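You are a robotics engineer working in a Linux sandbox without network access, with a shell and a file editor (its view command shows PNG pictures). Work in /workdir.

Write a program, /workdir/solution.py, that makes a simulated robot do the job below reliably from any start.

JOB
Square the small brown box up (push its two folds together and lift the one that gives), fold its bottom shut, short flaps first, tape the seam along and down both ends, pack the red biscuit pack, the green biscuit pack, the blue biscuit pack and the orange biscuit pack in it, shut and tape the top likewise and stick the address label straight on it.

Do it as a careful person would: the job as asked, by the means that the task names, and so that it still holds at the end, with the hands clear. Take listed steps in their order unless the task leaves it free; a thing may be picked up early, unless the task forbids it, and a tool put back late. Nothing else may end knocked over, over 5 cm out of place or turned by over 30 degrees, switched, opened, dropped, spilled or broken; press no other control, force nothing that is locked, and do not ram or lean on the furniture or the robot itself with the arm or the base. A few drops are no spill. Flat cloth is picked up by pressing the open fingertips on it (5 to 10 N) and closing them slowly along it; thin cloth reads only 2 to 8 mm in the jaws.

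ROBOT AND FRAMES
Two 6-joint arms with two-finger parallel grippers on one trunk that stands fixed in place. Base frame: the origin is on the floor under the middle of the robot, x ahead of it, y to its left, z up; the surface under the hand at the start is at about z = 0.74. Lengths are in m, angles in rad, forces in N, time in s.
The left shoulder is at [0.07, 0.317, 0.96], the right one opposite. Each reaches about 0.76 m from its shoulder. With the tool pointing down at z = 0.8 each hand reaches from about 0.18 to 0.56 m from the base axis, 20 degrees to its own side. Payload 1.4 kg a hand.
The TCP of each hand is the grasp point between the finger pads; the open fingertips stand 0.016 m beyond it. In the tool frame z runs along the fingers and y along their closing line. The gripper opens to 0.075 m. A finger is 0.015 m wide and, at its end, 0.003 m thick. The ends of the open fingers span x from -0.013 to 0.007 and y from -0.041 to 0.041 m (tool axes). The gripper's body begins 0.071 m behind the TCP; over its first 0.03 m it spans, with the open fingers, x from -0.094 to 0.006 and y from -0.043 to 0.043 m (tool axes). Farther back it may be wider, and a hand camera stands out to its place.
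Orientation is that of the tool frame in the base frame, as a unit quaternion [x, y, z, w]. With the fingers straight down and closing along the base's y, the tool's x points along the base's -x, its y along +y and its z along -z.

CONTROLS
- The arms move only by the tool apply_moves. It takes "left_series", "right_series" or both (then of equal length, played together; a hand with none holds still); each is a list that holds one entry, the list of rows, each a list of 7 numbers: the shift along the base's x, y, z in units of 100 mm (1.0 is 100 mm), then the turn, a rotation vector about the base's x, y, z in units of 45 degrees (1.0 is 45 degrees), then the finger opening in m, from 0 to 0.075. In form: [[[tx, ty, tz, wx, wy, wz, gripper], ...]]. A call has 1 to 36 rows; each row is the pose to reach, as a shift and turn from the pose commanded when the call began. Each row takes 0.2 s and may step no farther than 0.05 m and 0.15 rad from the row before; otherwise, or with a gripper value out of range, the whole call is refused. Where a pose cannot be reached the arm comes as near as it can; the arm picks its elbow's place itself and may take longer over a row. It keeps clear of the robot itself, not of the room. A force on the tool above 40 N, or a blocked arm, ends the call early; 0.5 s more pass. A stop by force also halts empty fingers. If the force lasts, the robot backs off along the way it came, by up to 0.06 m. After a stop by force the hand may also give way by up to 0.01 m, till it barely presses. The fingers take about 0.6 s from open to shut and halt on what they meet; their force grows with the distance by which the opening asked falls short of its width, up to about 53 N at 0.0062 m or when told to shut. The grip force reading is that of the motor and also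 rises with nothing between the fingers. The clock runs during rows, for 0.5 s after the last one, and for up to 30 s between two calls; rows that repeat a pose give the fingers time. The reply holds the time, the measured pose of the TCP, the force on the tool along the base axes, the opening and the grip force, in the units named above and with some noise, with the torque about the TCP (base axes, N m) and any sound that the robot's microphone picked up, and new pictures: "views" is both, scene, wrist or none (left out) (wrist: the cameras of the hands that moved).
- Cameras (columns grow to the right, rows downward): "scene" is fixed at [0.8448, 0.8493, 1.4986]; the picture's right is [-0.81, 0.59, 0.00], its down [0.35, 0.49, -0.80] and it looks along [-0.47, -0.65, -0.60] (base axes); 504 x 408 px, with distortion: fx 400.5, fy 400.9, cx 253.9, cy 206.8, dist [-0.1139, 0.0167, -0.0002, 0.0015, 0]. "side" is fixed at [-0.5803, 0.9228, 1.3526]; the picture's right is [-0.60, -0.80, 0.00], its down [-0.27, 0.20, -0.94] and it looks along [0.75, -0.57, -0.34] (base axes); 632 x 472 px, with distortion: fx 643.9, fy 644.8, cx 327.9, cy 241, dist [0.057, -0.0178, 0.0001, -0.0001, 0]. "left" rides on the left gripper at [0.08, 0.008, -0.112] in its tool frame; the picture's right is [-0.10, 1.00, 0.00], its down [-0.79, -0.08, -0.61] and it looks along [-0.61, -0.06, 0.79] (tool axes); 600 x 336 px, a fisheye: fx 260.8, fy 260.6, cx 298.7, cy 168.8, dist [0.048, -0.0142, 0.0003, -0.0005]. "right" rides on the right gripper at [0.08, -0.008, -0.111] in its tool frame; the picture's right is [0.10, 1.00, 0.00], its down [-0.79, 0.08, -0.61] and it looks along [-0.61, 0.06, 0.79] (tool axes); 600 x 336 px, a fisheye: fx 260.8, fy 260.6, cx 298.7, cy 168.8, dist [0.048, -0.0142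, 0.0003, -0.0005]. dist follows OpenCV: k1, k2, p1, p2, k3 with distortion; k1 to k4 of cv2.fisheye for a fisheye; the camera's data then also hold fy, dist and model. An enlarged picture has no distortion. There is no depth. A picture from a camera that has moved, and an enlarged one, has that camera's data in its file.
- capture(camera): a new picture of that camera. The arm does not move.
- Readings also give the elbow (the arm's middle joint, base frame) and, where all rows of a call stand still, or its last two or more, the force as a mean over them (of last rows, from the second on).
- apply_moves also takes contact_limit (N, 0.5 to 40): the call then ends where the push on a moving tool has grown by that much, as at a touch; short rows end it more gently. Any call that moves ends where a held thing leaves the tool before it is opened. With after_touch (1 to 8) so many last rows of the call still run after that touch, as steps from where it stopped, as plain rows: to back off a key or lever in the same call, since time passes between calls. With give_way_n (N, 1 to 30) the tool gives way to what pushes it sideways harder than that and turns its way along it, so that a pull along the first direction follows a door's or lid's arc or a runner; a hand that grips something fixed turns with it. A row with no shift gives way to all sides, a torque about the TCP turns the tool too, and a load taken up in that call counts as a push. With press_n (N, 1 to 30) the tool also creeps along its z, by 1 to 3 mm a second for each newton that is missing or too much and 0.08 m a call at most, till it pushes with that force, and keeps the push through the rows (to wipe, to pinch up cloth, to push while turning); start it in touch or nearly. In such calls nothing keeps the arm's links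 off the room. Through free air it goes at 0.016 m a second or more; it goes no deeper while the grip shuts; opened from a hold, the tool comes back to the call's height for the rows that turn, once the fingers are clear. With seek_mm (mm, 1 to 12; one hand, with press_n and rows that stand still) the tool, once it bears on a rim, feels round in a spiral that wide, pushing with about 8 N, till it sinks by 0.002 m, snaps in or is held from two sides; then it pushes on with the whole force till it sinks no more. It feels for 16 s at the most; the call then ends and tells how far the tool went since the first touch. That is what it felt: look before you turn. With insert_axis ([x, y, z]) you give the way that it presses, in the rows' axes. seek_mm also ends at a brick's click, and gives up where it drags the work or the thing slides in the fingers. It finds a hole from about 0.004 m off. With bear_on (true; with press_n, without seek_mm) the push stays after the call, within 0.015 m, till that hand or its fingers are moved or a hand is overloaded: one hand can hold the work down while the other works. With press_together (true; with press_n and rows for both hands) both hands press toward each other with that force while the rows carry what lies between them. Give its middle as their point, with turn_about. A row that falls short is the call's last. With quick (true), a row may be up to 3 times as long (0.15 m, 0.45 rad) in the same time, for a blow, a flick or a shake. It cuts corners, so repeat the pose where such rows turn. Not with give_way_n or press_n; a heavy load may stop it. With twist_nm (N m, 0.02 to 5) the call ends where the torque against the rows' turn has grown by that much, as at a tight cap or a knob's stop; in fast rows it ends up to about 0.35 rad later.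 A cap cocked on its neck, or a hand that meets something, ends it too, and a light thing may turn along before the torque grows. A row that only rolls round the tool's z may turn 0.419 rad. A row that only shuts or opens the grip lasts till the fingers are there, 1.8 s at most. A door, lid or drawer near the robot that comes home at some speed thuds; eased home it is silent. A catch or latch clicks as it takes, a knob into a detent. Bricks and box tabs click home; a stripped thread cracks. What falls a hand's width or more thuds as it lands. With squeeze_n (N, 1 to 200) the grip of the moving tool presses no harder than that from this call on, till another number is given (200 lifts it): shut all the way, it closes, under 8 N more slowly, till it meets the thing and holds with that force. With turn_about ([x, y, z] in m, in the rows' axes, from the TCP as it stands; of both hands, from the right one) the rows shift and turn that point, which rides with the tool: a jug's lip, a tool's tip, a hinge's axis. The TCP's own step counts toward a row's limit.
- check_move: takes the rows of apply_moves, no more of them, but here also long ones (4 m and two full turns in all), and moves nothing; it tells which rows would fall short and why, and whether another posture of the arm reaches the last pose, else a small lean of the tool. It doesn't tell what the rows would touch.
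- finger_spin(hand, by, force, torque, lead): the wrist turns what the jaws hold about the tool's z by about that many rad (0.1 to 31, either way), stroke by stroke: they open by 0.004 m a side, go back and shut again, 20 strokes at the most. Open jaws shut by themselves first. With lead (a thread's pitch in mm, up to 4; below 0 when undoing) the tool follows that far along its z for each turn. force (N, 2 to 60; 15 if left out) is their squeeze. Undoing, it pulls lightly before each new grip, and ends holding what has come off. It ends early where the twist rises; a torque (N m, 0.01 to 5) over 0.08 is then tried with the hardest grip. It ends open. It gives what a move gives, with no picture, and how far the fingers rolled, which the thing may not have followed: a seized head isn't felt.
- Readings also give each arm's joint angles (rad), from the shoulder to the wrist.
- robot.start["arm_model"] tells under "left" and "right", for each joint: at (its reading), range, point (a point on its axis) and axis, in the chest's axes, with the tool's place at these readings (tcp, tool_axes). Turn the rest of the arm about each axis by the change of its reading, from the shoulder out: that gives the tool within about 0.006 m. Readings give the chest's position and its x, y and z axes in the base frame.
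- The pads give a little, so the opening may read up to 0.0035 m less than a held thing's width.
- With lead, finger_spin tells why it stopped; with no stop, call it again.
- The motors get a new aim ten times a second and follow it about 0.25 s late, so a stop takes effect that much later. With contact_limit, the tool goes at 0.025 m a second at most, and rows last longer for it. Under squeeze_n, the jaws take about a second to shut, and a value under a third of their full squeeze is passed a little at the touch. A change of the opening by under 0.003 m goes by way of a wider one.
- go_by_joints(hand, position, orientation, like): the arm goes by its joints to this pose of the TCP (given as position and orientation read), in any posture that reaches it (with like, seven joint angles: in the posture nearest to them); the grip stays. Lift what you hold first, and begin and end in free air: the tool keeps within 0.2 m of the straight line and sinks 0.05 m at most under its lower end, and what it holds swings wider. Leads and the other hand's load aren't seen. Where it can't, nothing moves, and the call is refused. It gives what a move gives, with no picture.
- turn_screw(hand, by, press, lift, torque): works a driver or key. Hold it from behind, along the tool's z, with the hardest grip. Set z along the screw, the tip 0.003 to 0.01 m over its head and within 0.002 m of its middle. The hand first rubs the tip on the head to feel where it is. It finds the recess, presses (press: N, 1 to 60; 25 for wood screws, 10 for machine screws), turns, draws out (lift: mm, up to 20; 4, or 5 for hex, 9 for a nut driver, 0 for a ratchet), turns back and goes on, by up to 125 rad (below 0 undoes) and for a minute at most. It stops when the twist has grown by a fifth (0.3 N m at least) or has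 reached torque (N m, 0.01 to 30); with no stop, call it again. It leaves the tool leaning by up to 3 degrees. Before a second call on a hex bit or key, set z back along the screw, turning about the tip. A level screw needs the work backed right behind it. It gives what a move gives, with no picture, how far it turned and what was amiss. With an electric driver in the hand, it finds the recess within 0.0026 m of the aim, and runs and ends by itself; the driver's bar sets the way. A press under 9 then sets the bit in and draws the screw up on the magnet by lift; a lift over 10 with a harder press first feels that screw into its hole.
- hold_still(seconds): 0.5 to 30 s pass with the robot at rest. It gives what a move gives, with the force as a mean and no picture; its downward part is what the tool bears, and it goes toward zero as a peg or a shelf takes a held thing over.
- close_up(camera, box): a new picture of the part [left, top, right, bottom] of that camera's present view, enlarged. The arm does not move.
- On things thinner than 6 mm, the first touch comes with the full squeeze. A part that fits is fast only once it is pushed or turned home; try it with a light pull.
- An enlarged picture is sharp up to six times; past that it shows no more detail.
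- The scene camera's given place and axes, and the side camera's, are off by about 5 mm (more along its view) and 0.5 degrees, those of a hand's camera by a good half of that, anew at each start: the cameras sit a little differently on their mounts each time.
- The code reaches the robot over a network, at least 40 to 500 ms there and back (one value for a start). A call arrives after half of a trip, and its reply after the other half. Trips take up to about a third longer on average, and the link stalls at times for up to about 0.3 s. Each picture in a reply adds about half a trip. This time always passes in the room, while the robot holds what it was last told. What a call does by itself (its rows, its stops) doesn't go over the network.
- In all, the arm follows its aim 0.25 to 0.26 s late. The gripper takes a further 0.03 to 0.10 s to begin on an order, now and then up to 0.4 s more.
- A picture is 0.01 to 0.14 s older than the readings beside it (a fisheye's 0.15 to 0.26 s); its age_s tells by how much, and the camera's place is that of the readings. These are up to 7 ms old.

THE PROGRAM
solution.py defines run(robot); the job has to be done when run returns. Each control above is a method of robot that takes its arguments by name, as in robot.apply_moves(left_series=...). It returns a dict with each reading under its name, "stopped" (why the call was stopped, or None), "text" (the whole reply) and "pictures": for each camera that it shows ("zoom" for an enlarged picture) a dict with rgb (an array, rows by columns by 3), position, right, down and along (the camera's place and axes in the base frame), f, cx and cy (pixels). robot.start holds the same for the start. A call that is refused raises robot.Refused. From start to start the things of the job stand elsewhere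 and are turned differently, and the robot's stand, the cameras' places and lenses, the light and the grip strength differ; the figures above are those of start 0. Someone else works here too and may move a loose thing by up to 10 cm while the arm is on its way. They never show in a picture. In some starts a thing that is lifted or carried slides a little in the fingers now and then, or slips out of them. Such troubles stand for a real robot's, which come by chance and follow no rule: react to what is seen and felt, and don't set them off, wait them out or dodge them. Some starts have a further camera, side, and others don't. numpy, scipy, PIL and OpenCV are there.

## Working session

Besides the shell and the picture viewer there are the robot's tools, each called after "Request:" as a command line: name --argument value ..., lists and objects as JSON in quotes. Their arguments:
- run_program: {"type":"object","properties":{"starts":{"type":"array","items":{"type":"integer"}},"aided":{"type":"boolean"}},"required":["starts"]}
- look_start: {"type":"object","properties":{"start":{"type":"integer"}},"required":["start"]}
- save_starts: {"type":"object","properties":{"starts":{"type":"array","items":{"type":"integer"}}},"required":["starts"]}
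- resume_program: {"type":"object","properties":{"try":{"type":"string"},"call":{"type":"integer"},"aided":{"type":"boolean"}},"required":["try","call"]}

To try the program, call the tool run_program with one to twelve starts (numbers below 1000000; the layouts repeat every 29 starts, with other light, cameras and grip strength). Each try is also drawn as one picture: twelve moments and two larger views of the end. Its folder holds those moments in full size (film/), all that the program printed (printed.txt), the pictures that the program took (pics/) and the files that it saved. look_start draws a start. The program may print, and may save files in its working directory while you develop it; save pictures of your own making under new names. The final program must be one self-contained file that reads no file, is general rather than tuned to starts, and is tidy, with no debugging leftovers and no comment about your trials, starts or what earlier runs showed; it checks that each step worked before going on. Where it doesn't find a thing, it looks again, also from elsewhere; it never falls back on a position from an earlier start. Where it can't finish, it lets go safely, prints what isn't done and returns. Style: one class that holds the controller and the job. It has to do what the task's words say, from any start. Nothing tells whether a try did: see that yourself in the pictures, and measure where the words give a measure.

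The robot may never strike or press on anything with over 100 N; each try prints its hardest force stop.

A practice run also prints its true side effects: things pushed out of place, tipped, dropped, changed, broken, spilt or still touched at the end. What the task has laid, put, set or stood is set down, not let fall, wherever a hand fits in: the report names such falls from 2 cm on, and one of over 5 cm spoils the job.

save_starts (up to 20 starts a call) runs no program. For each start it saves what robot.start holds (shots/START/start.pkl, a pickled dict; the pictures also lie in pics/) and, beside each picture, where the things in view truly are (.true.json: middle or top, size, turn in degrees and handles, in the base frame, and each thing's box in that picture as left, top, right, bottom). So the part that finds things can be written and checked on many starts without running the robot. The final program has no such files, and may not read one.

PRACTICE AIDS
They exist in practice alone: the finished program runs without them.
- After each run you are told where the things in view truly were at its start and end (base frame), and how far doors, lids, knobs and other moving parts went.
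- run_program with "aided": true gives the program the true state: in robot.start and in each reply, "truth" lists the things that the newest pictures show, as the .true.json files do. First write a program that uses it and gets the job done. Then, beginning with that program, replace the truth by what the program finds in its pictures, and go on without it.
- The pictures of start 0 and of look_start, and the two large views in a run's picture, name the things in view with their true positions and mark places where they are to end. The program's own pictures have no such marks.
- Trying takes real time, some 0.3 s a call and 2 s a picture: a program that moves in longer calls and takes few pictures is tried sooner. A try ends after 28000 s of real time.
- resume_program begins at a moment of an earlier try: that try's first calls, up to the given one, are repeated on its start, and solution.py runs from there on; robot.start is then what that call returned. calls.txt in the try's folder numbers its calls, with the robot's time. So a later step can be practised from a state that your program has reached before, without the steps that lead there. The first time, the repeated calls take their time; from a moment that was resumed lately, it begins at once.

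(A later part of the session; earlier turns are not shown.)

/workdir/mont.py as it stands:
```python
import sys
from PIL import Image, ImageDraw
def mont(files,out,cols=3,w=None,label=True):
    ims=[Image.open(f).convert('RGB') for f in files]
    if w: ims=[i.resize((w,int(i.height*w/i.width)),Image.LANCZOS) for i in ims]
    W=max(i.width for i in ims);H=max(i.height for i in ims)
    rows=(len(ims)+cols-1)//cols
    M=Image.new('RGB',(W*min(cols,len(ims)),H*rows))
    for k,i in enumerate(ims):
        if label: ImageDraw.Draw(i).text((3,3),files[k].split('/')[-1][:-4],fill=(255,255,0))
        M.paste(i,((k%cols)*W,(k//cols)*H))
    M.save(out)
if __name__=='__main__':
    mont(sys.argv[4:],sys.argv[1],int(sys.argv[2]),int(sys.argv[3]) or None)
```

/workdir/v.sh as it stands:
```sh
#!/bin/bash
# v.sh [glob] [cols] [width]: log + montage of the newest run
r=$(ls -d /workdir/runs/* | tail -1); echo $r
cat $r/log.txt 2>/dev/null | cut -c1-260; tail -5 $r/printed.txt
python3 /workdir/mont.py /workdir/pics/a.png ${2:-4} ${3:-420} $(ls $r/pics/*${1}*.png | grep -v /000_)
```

```bash
cd /workdir; ./v.sh zoom 4 450
```

```text
/workdir/runs/012_start1
tilts -22 10 0.7554705601036713 0.748935039544442
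[14] F8 L p=[0.419 0.195 0.757] dp=[-5 -5  1] dr=[-0.9  0.8  0.3] F=[-5.8, 5.7, 2.2] w=0.0 
[14] F8 R p=[ 0.422 -0.19   0.75 ] dp=[-2 -1  1] dr=[-1.3  0.5 -0.5] F=[-7.2, -8.1, 2.7] w=0.0 
    {'left wall': 2.0, 'back wall': 178.0}
[16] F16 L p=[0.419 0.193 0.757] dp=[-5 -7  2] dr=[-1.3  0.7  0.2] F=[-1.4, 13.4, 1.8] w=0.0 
[16] F16 R p=[ 0.423 -0.187  0.751] dp=[-1  2  2] dr=[-0.9  0.3 -0.5] F=[-7.2, -15.7, 3.3] w=0.0 
    {'left wall': 2.0, 'back wall': 178.0}
[18] F24 L p=[0.419 0.19  0.758] dp=[ -5 -10   2] dr=[-1.6  0.8  0. ] F=[-3.8, 20.8, 1.6] w=0.0 
[18] F24 R p=[ 0.423 -0.184  0.751] dp=[-1  5  2] dr=[-0.6  0.2 -0.4] F=[-4.3, -21.9, 2.5] w=0.0 
    {'left wall': 2.0, 'back wall': 178.0}
    lift backT=0 backW=173.1 leftB=0 leftT=0 leftW=6.9 rightB=-0 rightT=-0 rightW=6.9 [([0.425, 0.078, 0.742], -90.0, 0)]
tilts -22 -3 0.7554084376725881 0.7487874993125686
[30] F8 L p=[0.42  0.202 0.757] dp=[-3 -4  1] dr=[-1.4  0.4 -0.6] F=[-1.7, 3.9, 2.1] w=0.0 
[30] F8 R p=[ 0.421 -0.182  0.749] dp=[-2 -3  1] dr=[-1.4  0.4 -0.3] F=[-8.0, -12.0, 1.9] w=0.0 
    {'right wall': 2.0, 'left wall': 2.0, 'back wall': 178.0}
[32] F16 L p=[0.42  0.2   0.757] dp=[-3 -6  2] dr=[-1.7  0.4 -0.7] F=[-1.7, 10.2, 2.2] w=0.0 
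[32] F16 R p=[ 0.422 -0.179  0.75 ] dp=[-1  0  1] dr=[-1.1  0.2 -0.3] F=[-4.1, -16.8, 3.0] w=0.0 
    {'right wall': 2.0, 'left wall': 2.0, 'back wall': 178.0}
[34] F24 L p=[0.42  0.198 0.757] dp=[-3 -8  2] dr=[-2.1  0.3 -0.8] F=[0.0, 17.8, 1.9] w=0.0 
[34] F24 R p=[ 0.423 -0.176  0.75 ] dp=[0 3 1] dr=[-0.7 -0.1 -0.2] F=[-4.4, -24.1, 2.5] w=0.0 
    {'right wall': 2.0, 'left wall': 2.0, 'back wall': 178.0}
  TEXT ['stops so far: 1', 'stopped in row 4 (right hand): the arm was blocked; the commanded pose is now the measured one']
    lift backB=0 backT=0 backW=178 frontB=0 leftB=0 leftT=0 leftW=2 rightB=-0 [([0.424, 0.084, 0.746], -89.0, 2)]
  TEXT ['stops so far: 1']
  TEXT ['stops so far: 1']
  TEXT ['stops so far: 1']
  TEXT ['stops so far: 1']
tilts -35 25 0.7613539195872714 0.74841428195206
  TEXT ['stops so far: 1']
  TEXT ['stops so far: 1']
[46] F8 L p=[0.437 0.299 0.763] dp=[11 57  1] dr=[10.7 -1.4  3.7] F=[-0.3, 2.1, 11.8] w=0.0 
[46] F8 R p=[ 0.433 -0.118  0.756] dp=[ 7 36  7] dr=[ 5.7 -1.9  0.4] F=[-3.9, -2.6, 1.6] w=0.0 
    {'left wall': 2.0, 'back wall': 178.0}
  TEXT ['stops so far: 1']
[48] F16 L p=[0.433 0.279 0.763] dp=[ 7 37  1] dr=[ 7.9 -0.9  1.7] F=[0.1, 3.4, 5.7] w=0.0 
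[48] F16 R p=[ 0.429 -0.086  0.771] dp=[ 3 68 22] dr=[13.2 -1.4  1.9] F=[-6.3, -2.0, 1.8] w=0.0 
    {'left wall': 2.0, 'back wall': 178.0}
  TEXT ['stops so far: 1']
[50] F24 L p=[0.42  0.249 0.767] dp=[-6  7  6] dr=[1.7 1.9 0.1] F=[-2.2, 0.0, 2.9] w=0.0 
[50] F24 R p=[ 0.422 -0.056  0.785] dp=[-4 98 37] dr=[19.9 -0.4  4. ] F=[-5.2, -2.2, 1.4] w=0.0 
    {'back wall': 178.0, 'left wall': 2.0}
  TEXT ['stops so far: 1']
    lift backB=0 backT=0 backW=178 leftB=0 leftT=0 leftW=2 rightB=-0 rightT=-0 rightW=2 [([0.423, 0.148, 0.742], -85.0, 0)]
  TEXT ['stops so far: 1']
  TEXT ['stops so far: 1']
  TEXT ['stops so far: 1']
  TEXT ['stops so far: 1']
tilts -35 5 0.7612938239425407 0.7494389902760916
  TEXT ['stops so far: 1']
  TEXT ['stops so far: 1']
[62] F8 L p=[0.435 0.343 0.763] dp=[14 60  1] dr=[13.  -2.1  3.2] F=[4.8, 3.6, 13.3] w=0.0 
[62] F8 R p=[ 0.421 -0.085  0.752] dp=[ 0 22  3] dr=[ 2.7 -0.9 -0.1] F=[-4.5, -7.8, 2.5] w=0.0 
    {'right wall': 2.0, 'back wall': 178.0, 'left wall': 2.0}
  TEXT ['stops so far: 1']
[64] F16 L p=[0.43  0.329 0.763] dp=[ 9 46  2] dr=[10.  -1.1  2.3] F=[-0.7, 2.3, 5.5] w=0.0 
[64] F16 R p=[ 0.422 -0.07   0.755] dp=[ 1 38  6] dr=[ 5.9 -1.1 -0.4] F=[-8.0, -12.2, 1.7] w=0.0 
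    {'right wall': 2.0, 'left wall': 2.0, 'back wall': 178.0}
  TEXT ['stops so far: 1']
[66] F24 L p=[0.418 0.302 0.768] dp=[-3 19  7] dr=[4.4 2.3 1.7] F=[0.0, 4.9, 7.5] w=0.0 
[66] F24 R p=[ 0.422 -0.023  0.767] dp=[ 1 85 18] dr=[15.4 -1.6  0.9] F=[-8.6, -11.1, -0.1] w=0.0 
    {'left wall': 2.0, 'right wall': 2.0, 'back wall': 178.0}
  TEXT ['stops so far: 1']
    lift backB=0 backW=178 frontB=0.2 frontT=0.2 leftB=0 leftT=0.1 leftW=2 rightB=-0 rightW=2 [([0.42, 0.252, 0.749], -86.0, 4)]
  TEXT ['stops so far: 1']
  TEXT ['stops so far: 1']
```

View /workdir/pics/a.png

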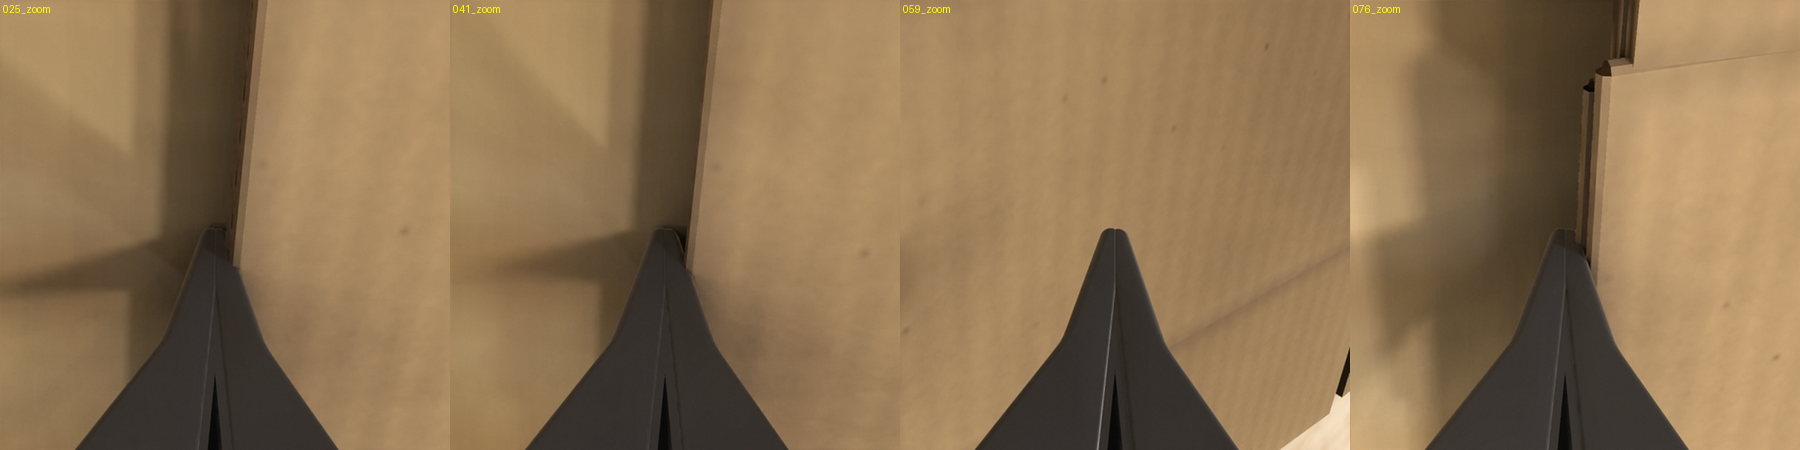

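```bash
cd /workdir && ls && cat lib.py && cat kin.py && cat v.sh
```

```text
__pycache__
cal0.pkl
cal0.py
hand.py
jfit.py
kin.py
lib.py
mont.py
pics
runs
shots
solution.py
start0
tr.py
v.sh
vis.py
import numpy as np, json, time, builtins
from kin import *
from vis import *
np.set_printoptions(precision=4,suppress=True,linewidth=200)
_log=open('log.txt','a',buffering=1)
def print(*a,**k): builtins.print(*a,**k,file=_log)
HANDS=('left','right')
FRIC=np.array([.35,1.12,1.15,1.35,1.0,1.05])*D
KP=np.array([80,80,80,10,10,10.])
OFFS={1:{'left':[-0.2,0.7,-1.6,2.4,1,0.6],'right':[-1.8,2.3,-1.7,3.9,-1.2,-4.4]},3:{'left':[0.4,.8,-1.2,2.2,2.8,-1.3],'right':[-2.4,0,-.1,2.3,-3.6,-4.8]}}
def tool(z,x):
    z=np.asarray(z,float);z=z/np.linalg.norm(z);x=np.asarray(x,float);x=x-z*(x@z);x/=np.linalg.norm(x)
    return np.column_stack([x,np.cross(z,x),z])
def aim(yaw=0,tilt=0,roll=0):
    return rz(yaw*D)@ry(-tilt*D)@DOWN@rz(roll*D)
class Bot:
    def __init__(s,robot,start=None):
        s.r=robot;s.last=robot.start;s.T={}
        s.off={h:np.array(OFFS[start][h])*D if start in OFFS else np.zeros(6) for h in HANDS}
        s.cmd={h:s.read(h) for h in HANDS};s.des={h:s.pose(h) for h in HANDS};s.qd={h:s.q(h) for h in HANDS}
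        s.grip={h:min(0.075,s.last[h+'_width']) for h in HANDS};s.sg={h:np.zeros(6) for h in HANDS};s.bias={h:np.zeros(6) for h in HANDS}
        s.force={h:np.zeros(3) for h in HANDS};s.load={h:None for h in HANDS};s.fric=FRIC.copy()
    def save(s):
        import pickle;pickle.dump({k:v for k,v in s.__dict__.items() if k not in('r','last','pic')},open(f'state_{s.n}.pkl','wb'));print('SAVED at call',s.n)
    def restore(s,f):
        import pickle;s.__dict__.update(pickle.load(open(f,'rb')))
    n=0
    def call(s,name,**k):
        r=getattr(s.r,name)(**k);s.n+=1
        if 'left_position' in r:s.last=r
        if r.get('truth'):s.T={t['name']:t for t in r['truth']}
        s.pic=r;return r
    def read(s,h): return np.array(s.last[h+'_position']),Rot.from_quat(s.last[h+'_orientation']).as_matrix()
    def q(s,h): return np.delete(s.last[h+'_joint angles'],2)
    def pose(s,h): return fk(h,s.q(h)+s.off[h])
    def show(s,tag='',hands=HANDS):
        L=s.last
        for h in hands:
            p,R=s.pose(h);c,C=s.des[h]
            print(f"[{s.n}] {tag} {h[0].upper()} p={p.round(3)} dp={np.round((p-c)*1000).astype(int)} dr={np.round(logR(R@C.T)/D,1)} F={L[h+'_contact_force']} w={L[h+'_width']}",L['stopped'] or '')
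    def sync(s,h,p,R):
        q=ik(h,p,R)[0]-s.off[h];P,Q=fk(h,q)
        s.call('go_by_joints',hand=h,position=P.tolist(),orientation=Rot.from_matrix(Q).as_quat().tolist())
        s.cmd[h]=(P,Q);s.des[h]=(np.array(p,float),R);s.qd[h]=q;s.sg[h]=np.zeros(6)
    def move(s,left=None,right=None,step=0.025,rstep=0.08,hold=0,**kw):
        """each: list of (p,R,grip,force) waypoints, None entries keep; both lists in step"""
        W={h:(w if isinstance(w,list) else [w]) for h,w in (('left',left),('right',right)) if w is not None}
        n=max(len(w) for w in W.values())
        path={h:[] for h in W};cur={h:(*s.des[h],s.grip[h],s.force[h]) for h in W}
        for i in range(n):
            nxt={};k=1
            for h,w in W.items():
                t=tuple(w[min(i,len(w)-1)])+(None,)*3
                nxt[h]=tuple(cur[h][j] if t[j] is None else np.asarray(t[j],float) for j in range(4))
                k=max(k,int(np.ceil(np.linalg.norm(nxt[h][0]-cur[h][0])/step-1e-6)),int(np.ceil(np.linalg.norm(logR(nxt[h][1]@cur[h][1].T))/rstep-1e-6)),int(np.ceil(np.linalg.norm(nxt[h][3]-cur[h][3])/3)))
            for h in W:
                a,b=cur[h],nxt[h];w=logR(b[1]@a[1].T)
                for j in range(1,k+1):
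                    f=j/k;path[h].append((a[0]+f*(b[0]-a[0]),rv(f*w)@a[1],a[2]+f*(b[2]-a[2]),a[3]+f*(b[3]-a[3])))
                cur[h]=b
        rows={}
        for h in W:
            path[h]+=[path[h][-1]]*hold;rows[h]=[];worst=(9,None)
            for p,R,g,F in path[h]:
                q,m=ik(h,p,R);J=jac(h,q);q=q-s.off[h]
                s.sg[h]=np.clip(s.sg[h]+(q-s.qd[h])/(0.15*D),-1,1);s.qd[h]=q
                Wr=np.r_[F,0,0,0]
                if s.load[h] is not None: G=np.array([0,0,s.load[h][0]]);Wr=Wr+np.r_[G,np.cross(R@s.load[h][1],G)]
                qc=q+s.fric*s.sg[h]+s.bias[h]+J.T@Wr/KP
                m=min(m,(qc-LO).min(),(HI-qc).min())
                if m<worst[0]:worst=(m,qc)
                qc=np.clip(qc,LO+.01,HI-.01);qc[2]=max(qc[2],0.33)
                rows[h].append((*fk(h,qc),float(np.clip(g,0,.075))))
            if worst[0]<0.01:print('  !! margin',h,round(worst[0],3),(worst[1]/D).round())
            s.des[h]=cur[h][:2];s.grip[h]=float(cur[h][2]);s.force[h]=cur[h][3]
        out={h:[] for h in W};prev={h:(*s.cmd[h],0) for h in W}
        for i in range(len(rows[h])):
            k=max(int(np.ceil(max(np.linalg.norm(rows[h][i][0]-prev[h][0])/.048,np.linalg.norm(logR(rows[h][i][1]@prev[h][1].T))/.145,1e-3))) for h in W)
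            for h in W:
                a,b=prev[h],rows[h][i];w=logR(b[1]@a[1].T)
                out[h]+=[(a[0]+j/k*(b[0]-a[0]),rv(j/k*w)@a[1],b[2]) for j in range(1,k+1)];prev[h]=b
        rows=out;N=len(rows[h]);views=kw.pop('views',None);i=0
        while i<N:
            j=min(N,i+36)
            for h in W:
                for k in range(i,j):
                    if np.linalg.norm(logR(rows[h][k][1]@s.cmd[h][1].T))>2.9: j=k;break
            a=dict(kw)
            if views and j==N:a['views']=views
            for h in W:
                c,C=s.cmd[h]
                a[h+'_series']=[[[*map(float,(p-c)*10),*map(float,logR(R@C.T)/(np.pi/4)),g] for p,R,g in rows[h][i:j]]]
            L=s.call('apply_moves',**a)
            extra=[l for l in L['text'].split('\n') if not l.startswith(('time','left_','right_','chest','left joints','right joints'))]
            if extra: print('  TEXT',extra)
            for h in W:
                s.cmd[h]=rows[h][j-1][:2]
                with open('joints.jsonl','a') as f: f.write(json.dumps(dict(h=h,t=L['time'],qc=ik(h,*s.cmd[h])[0].tolist(),qd=s.qd[h].tolist(),sg=s.sg[h].tolist(),q=s.q(h).tolist(),F=L[h+'_contact_force'],T=L[h+'_ft_torque'],odd=bool(extra) or j<N))+'\n')
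            if L['stopped'] or any('short' in l for l in extra):
                for h in W:s.cmd[h]=s.read(h);s.des[h]=s.pose(h);s.qd[h]=s.q(h)
                return False
            i=j
        return True
    def go(s,h,p=None,R=None,g=None,F=None,**kw): return s.move(**{h:(p,R,g,F)},**kw)
    def angles(s,tag=''):
        t=s.T
        print('   ',tag,' '.join(f"{n[16:].replace(' flap','').replace(' bottom','B').replace(' top','T').replace(' wall','W')}={v['now']:g}" for n,v in sorted(t.items()) if 'now' in v),[(v['centre'],v['yaw'],v['tilt']) for n,v in t.items() if n=='small brown box'])
    def cap(s,c): return s.call('capture',camera=c)['pictures'][c]
    def zoom(s,c,box): return s.call('close_up',camera=c,box=[int(b) for b in box])['pictures']['zoom']
    def look(s,c,P,rad):
        if not hasattr(s,'cams'):s.cams={k:v for k,v in s.r.start['pictures'].items() if k in('scene','side')}
        cam=s.cams[c]
        u=project(cam,np.array([P]))[0];k=cam['f']*rad/np.linalg.norm(np.array(P)-cam['position'])
        H,W=cam['rgb'].shape[:2]
        return s.zoom(c,[max(0,u[0]-k*1.25),max(0,u[1]-k),min(W,u[0]+k*1.25),min(H,u[1]+k)])
import numpy as np
from scipy.spatial.transform import Rotation as Rot
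def rv(v): return Rot.from_rotvec(np.asarray(v,float)).as_matrix()
def rx(a): return rv([a,0,0])
def ry(a): return rv([0,a,0])
def rz(a): return rv([0,0,a])
def logR(R): return Rot.from_matrix(R).as_rotvec()
D=np.pi/180
DOWN=np.diag([-1.,1,-1])
def fk_model(m,q,chest=(0,0,0.96)):
    p=np.array(m['tcp']);R=np.array(m['tool_axes']).T
    for j in range(6,-1,-1):
        ax=np.array(m['axis'][j]);
        if np.linalg.norm(ax)<.5: continue
        T=rv(ax/np.linalg.norm(ax)*(q[j]-m['at'][j]));o=np.array(m['point'][j])
        p=o+T@(p-o);R=T@R
    return p+chest,R
if __name__=='__main__':
    import pickle
    np.set_printoptions(precision=4,suppress=True)
    for s in (0,1,3,8):
      st=pickle.load(open(f'shots/{s}/start.pkl','rb'))
      for h in ('left','right'):
        m=st['arm_model'][h]
        print(s,h)
        for q in ([0,0,0,np.pi/2,0,np.pi/2,0],[0,0,0,np.pi/2,np.pi/2,np.pi/2,0],[0,0,0,np.pi/2,0,np.pi/2+.5,0],[0,0,0,np.pi/2,0,np.pi/2,0.5]):
            p,R=fk_model(m,q);print(p,R[:,0],R[:,2])

LO=np.array([-2.58309,-1.53589,0.03491,-1.53589,0.03491,-2.05949]);HI=np.array([3.01942,2.05949,3.05433,1.53589,3.10669,2.05949])
SIDE={'left':1,'right':-1}
def ik(hand,p,R):
    """joints (6) and margin (rad, negative: out of range/reach)"""
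    s=SIDE[hand]
    w=np.asarray(p)-0.044*R[:,0]-0.1664*R[:,2]-[0.06,0.3*s,0.96]
    h=np.arctan2(w[1],w[0]); L=rz(-h)@R
    z=L[:,2]; yaw=np.arcsin(np.clip(z[1],-1,1)); pitch=np.arctan2(-z[2],z[0])
    B=(ry(pitch)@rz(yaw)).T@L
    roll=np.arctan2(B[1,0],-B[2,0])
    r=np.hypot(w[0],w[1])-0.02-0.0739*np.cos(pitch); u=w[2]+0.0739*np.sin(pitch)
    a,b=0.264,0.25224; d=np.hypot(r,u)
    c=(d*d-a*a-b*b)/(2*a*b)
    e=np.arccos(np.clip(c,-1,1))
    q2=np.arctan2(r,u)-np.arctan2(b*np.sin(e),a+b*np.cos(e)); q4=e+0.24017
    q=np.array([-s*h,q2,q4,pitch+np.pi/2-q2-q4,np.pi/2+s*yaw,-s*roll])
    m=min((q-LO).min(),(HI-q).min(),(a+b-d)*10)
    return q,m
def fk(hand,q,full=False):
    s=SIDE[hand]; H=rz(-s*q[0]); o=np.array([0.06,0.3*s,0.96])
    j2=o+H@[0.02,0,0]; el=j2+H@ry(q[1])@[0,0,0.264]; j5=el+H@ry(q[1]+q[2])@[-0.06,0,0.245]
    P=H@ry(q[1]+q[2]+q[3]-np.pi/2); j6=j5+P@[0.0739,0,0]
    R=P@rz(s*(q[4]-np.pi/2))@rx(-s*q[5])@np.array([[0,0,1.],[0,1,0],[-1,0,0]])
    p=j6+0.1664*R[:,2]+0.044*R[:,0]
    return (p,R,j2,el,j5,j6) if full else (p,R)
def jac(hand,q):
    p,R=fk(hand,q);J=np.zeros((6,6))
    for i in range(6):
        d=np.array(q,float);d[i]+=1e-6;p2,R2=fk(hand,d);J[:3,i]=(p2-p)/1e-6;J[3:,i]=logR(R2@R.T)/1e-6
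    return J
#!/bin/bash
# v.sh [glob] [cols] [width]: log + montage of the newest run
r=$(ls -d /workdir/runs/* | tail -1); echo $r
cat $r/log.txt 2>/dev/null | cut -c1-260; tail -5 $r/printed.txt
python3 /workdir/mont.py /workdir/pics/a.png ${2:-4} ${3:-420} $(ls $r/pics/*${1}*.png | grep -v /000_)
```

```bash
cd /workdir && cat solution.py && cat vis.py && ls runs && ls runs/011_start1 && cat runs/011_start1/calls.txt
```

```text
import sys,os
sys.path.insert(0,'/workdir')
from lib import *
def run(robot):
    b=Bot(robot,1);b.restore('/workdir/runs/011_start1/state_9.pkl')
    x=0.425
    for tl,tr in ((-22,10),(-22,-3),(-35,25),(-35,5)):
        b.move(left=(b.des['left'][0]+[0,0.005,0.03],None,None,[0,0,0]),right=(b.des['right'][0]+[0,-0.01,0.03],None,None,[0,0,0]))
        b.cap('scene');y0=b.T['small brown box left wall']['centre'][1]+0.075;x=b.T['small brown box left wall']['centre'][0]
        RL=rx(tl*D)@aim(0,0);RR=rx(tr*D)@aim(0,0)
        yl=y0+0.012-0.016*np.sin(tl*D);yr=y0-0.37-0.018-0.016*np.sin(tr*D)
        b.move(left=[([x,yl,0.78],RL),([x,yl,0.747],RL)],right=[([x,yr,0.78],RR),([x,yr,0.747],RR)],step=0.012)
        zl=b.pose('left')[0][2];zr=b.pose('right')[0][2];print('tilts',tl,tr,zl,zr)
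        b.move(left=([x,yl,zl],RL,None,[0,0,-5]),right=([x,yr+0.02,zr],RR,None,[0,1,-1]),step=0.006)
        for F in (8,16,24):
            b.move(left=(None,None,None,[0,-F+2,-6]),right=(None,None,None,[0,F,-1]),hold=2);b.show(f'F{F}');b.cap('scene');print('   ',{n[16:]:v['now'] for n,v in b.T.items() if 'wall' in n})
        b.cap('right');b.zoom('right',[240,90,360,190])
        b.go('right',b.des['right'][0]+[0,0,0.02],step=0.005);b.cap('scene');b.angles('lift')
        b.go('right',b.des['right'][0]-[0,0,0.02],step=0.005)
        b.move(left=(None,None,None,[0,0,0]),right=(None,None,None,[0,0,0]))
import numpy as np, cv2, json
from PIL import Image
from kin import *
def project(c,P):
    X=(np.asarray(P,float)-c['position'])@np.array([c['right'],c['down'],c['along']]).T
    m=c.get('model');fy=c.get('fy',c['f'])
    if m=='fisheye':
        r=np.hypot(X[...,0],X[...,1])+1e-12;t=np.arctan2(r,X[...,2]);k=c['dist']
        d=t*(1+k[0]*t**2+k[1]*t**4+k[2]*t**6+k[3]*t**8)/r;x,y=X[...,0]*d,X[...,1]*d
    else:
        x,y=X[...,0]/X[...,2],X[...,1]/X[...,2]
        if m=='radial':
            k=c['dist'];r2=x*x+y*y;d=1+k[0]*r2+k[1]*r2**2+k[4]*r2**3
            x,y=x*d+2*k[2]*x*y+k[3]*(r2+2*x*x),y*d+k[2]*(r2+2*y*y)+2*k[3]*x*y
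    return np.stack([c['f']*x+c['cx'],fy*y+c['cy']],-1)
def ray(c,uv):
    uv=np.asarray(uv,float);x=np.stack([(uv[...,0]-c['cx'])/c['f'],(uv[...,1]-c['cy'])/c.get('fy',c['f'])],-1);m=c.get('model')
    if m=='fisheye':
        d=np.linalg.norm(x,axis=-1)+1e-12;t=d.copy();k=c['dist']
        for i in range(8):t=d/(1+k[0]*t**2+k[1]*t**4+k[2]*t**6+k[3]*t**8)
        X=np.concatenate([x*(np.sin(t)/d)[...,None],np.cos(t)[...,None]],-1)
    else:
        if m=='radial': x=cv2.undistortPoints(x.reshape(-1,1,2),np.eye(3),np.array(c['dist'],float)).reshape(x.shape)
        X=np.concatenate([x,np.ones_like(x[...,:1])],-1);X/=np.linalg.norm(X,axis=-1,keepdims=True)
    return X@np.array([c['right'],c['down'],c['along']])
def onz(c,uv,z):
    r=ray(c,uv);return c['position']+r*((z-c['position'][2])/r[...,2])[...,None]
def load(f):
    c=json.load(open(f[:-4]+'.json'))
    for k in('position','right','down','along'):c[k]=np.array(c[k])
    c['rgb']=np.array(Image.open(f).convert('RGB'));return c
def ortho(c,x0,x1,y0,y1,z,res=0.001,grid=0):
    xs=np.arange(x1,x0,-res);ys=np.arange(y1,y0,-res)
    P=np.stack([*np.meshgrid(xs,ys,indexing='ij'),np.full((len(xs),len(ys)),z)],-1)
    u=project(c,P).astype(np.float32);o=cv2.remap(c['rgb'],u[...,0],u[...,1],cv2.INTER_CUBIC)
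    if grid:
        for g in np.arange(np.ceil(x0/grid)*grid,x1,grid):
            i=int(round((x1-g)/res));cv2.line(o,(0,i),(12,i),(255,255,0),1);cv2.putText(o,f'{g:.2f}',(14,i+4),0,0.35,(255,255,0))
        for g in np.arange(np.ceil(y0/grid)*grid,y1,grid):
            i=int(round((y1-g)/res));cv2.line(o,(i,0),(i,12),(255,255,0),1);cv2.putText(o,f'{g:.2f}',(i-14,24),0,0.35,(255,255,0))
    return o
002_start0
003_start8
004_start8
005_start1
006_start1
006_start3
007_start1
008_start1
009_start1
010_start1
011_start1
012_start1
calls.txt
film
film.png
joints.jsonl
log.txt
pics
printed.txt
solution.py
state_9.pkl
1 1.3 s go_by_joints
2 2.7 s go_by_joints
3 6.4 s apply_moves
4 7.4 s apply_moves
5 9.4 s apply_moves
6 10.8 s apply_moves
7 11.0 s capture
8 13.3 s apply_moves
9 15.7 s apply_moves
10 15.8 s close_up
11 17.4 s apply_moves
12 18.9 s apply_moves
13 19.0 s close_up
14 20.3 s apply_moves
15 20.4 s close_up
16 21.8 s apply_moves
17 21.9 s close_up
18 23.4 s apply_moves
19 23.5 s close_up
20 25.0 s apply_moves
21 25.1 s close_up
22 27.0 s apply_moves
23 27.1 s close_up
24 29.2 s apply_moves
25 29.3 s close_up
26 32.0 s apply_moves
27 32.1 s close_up
```

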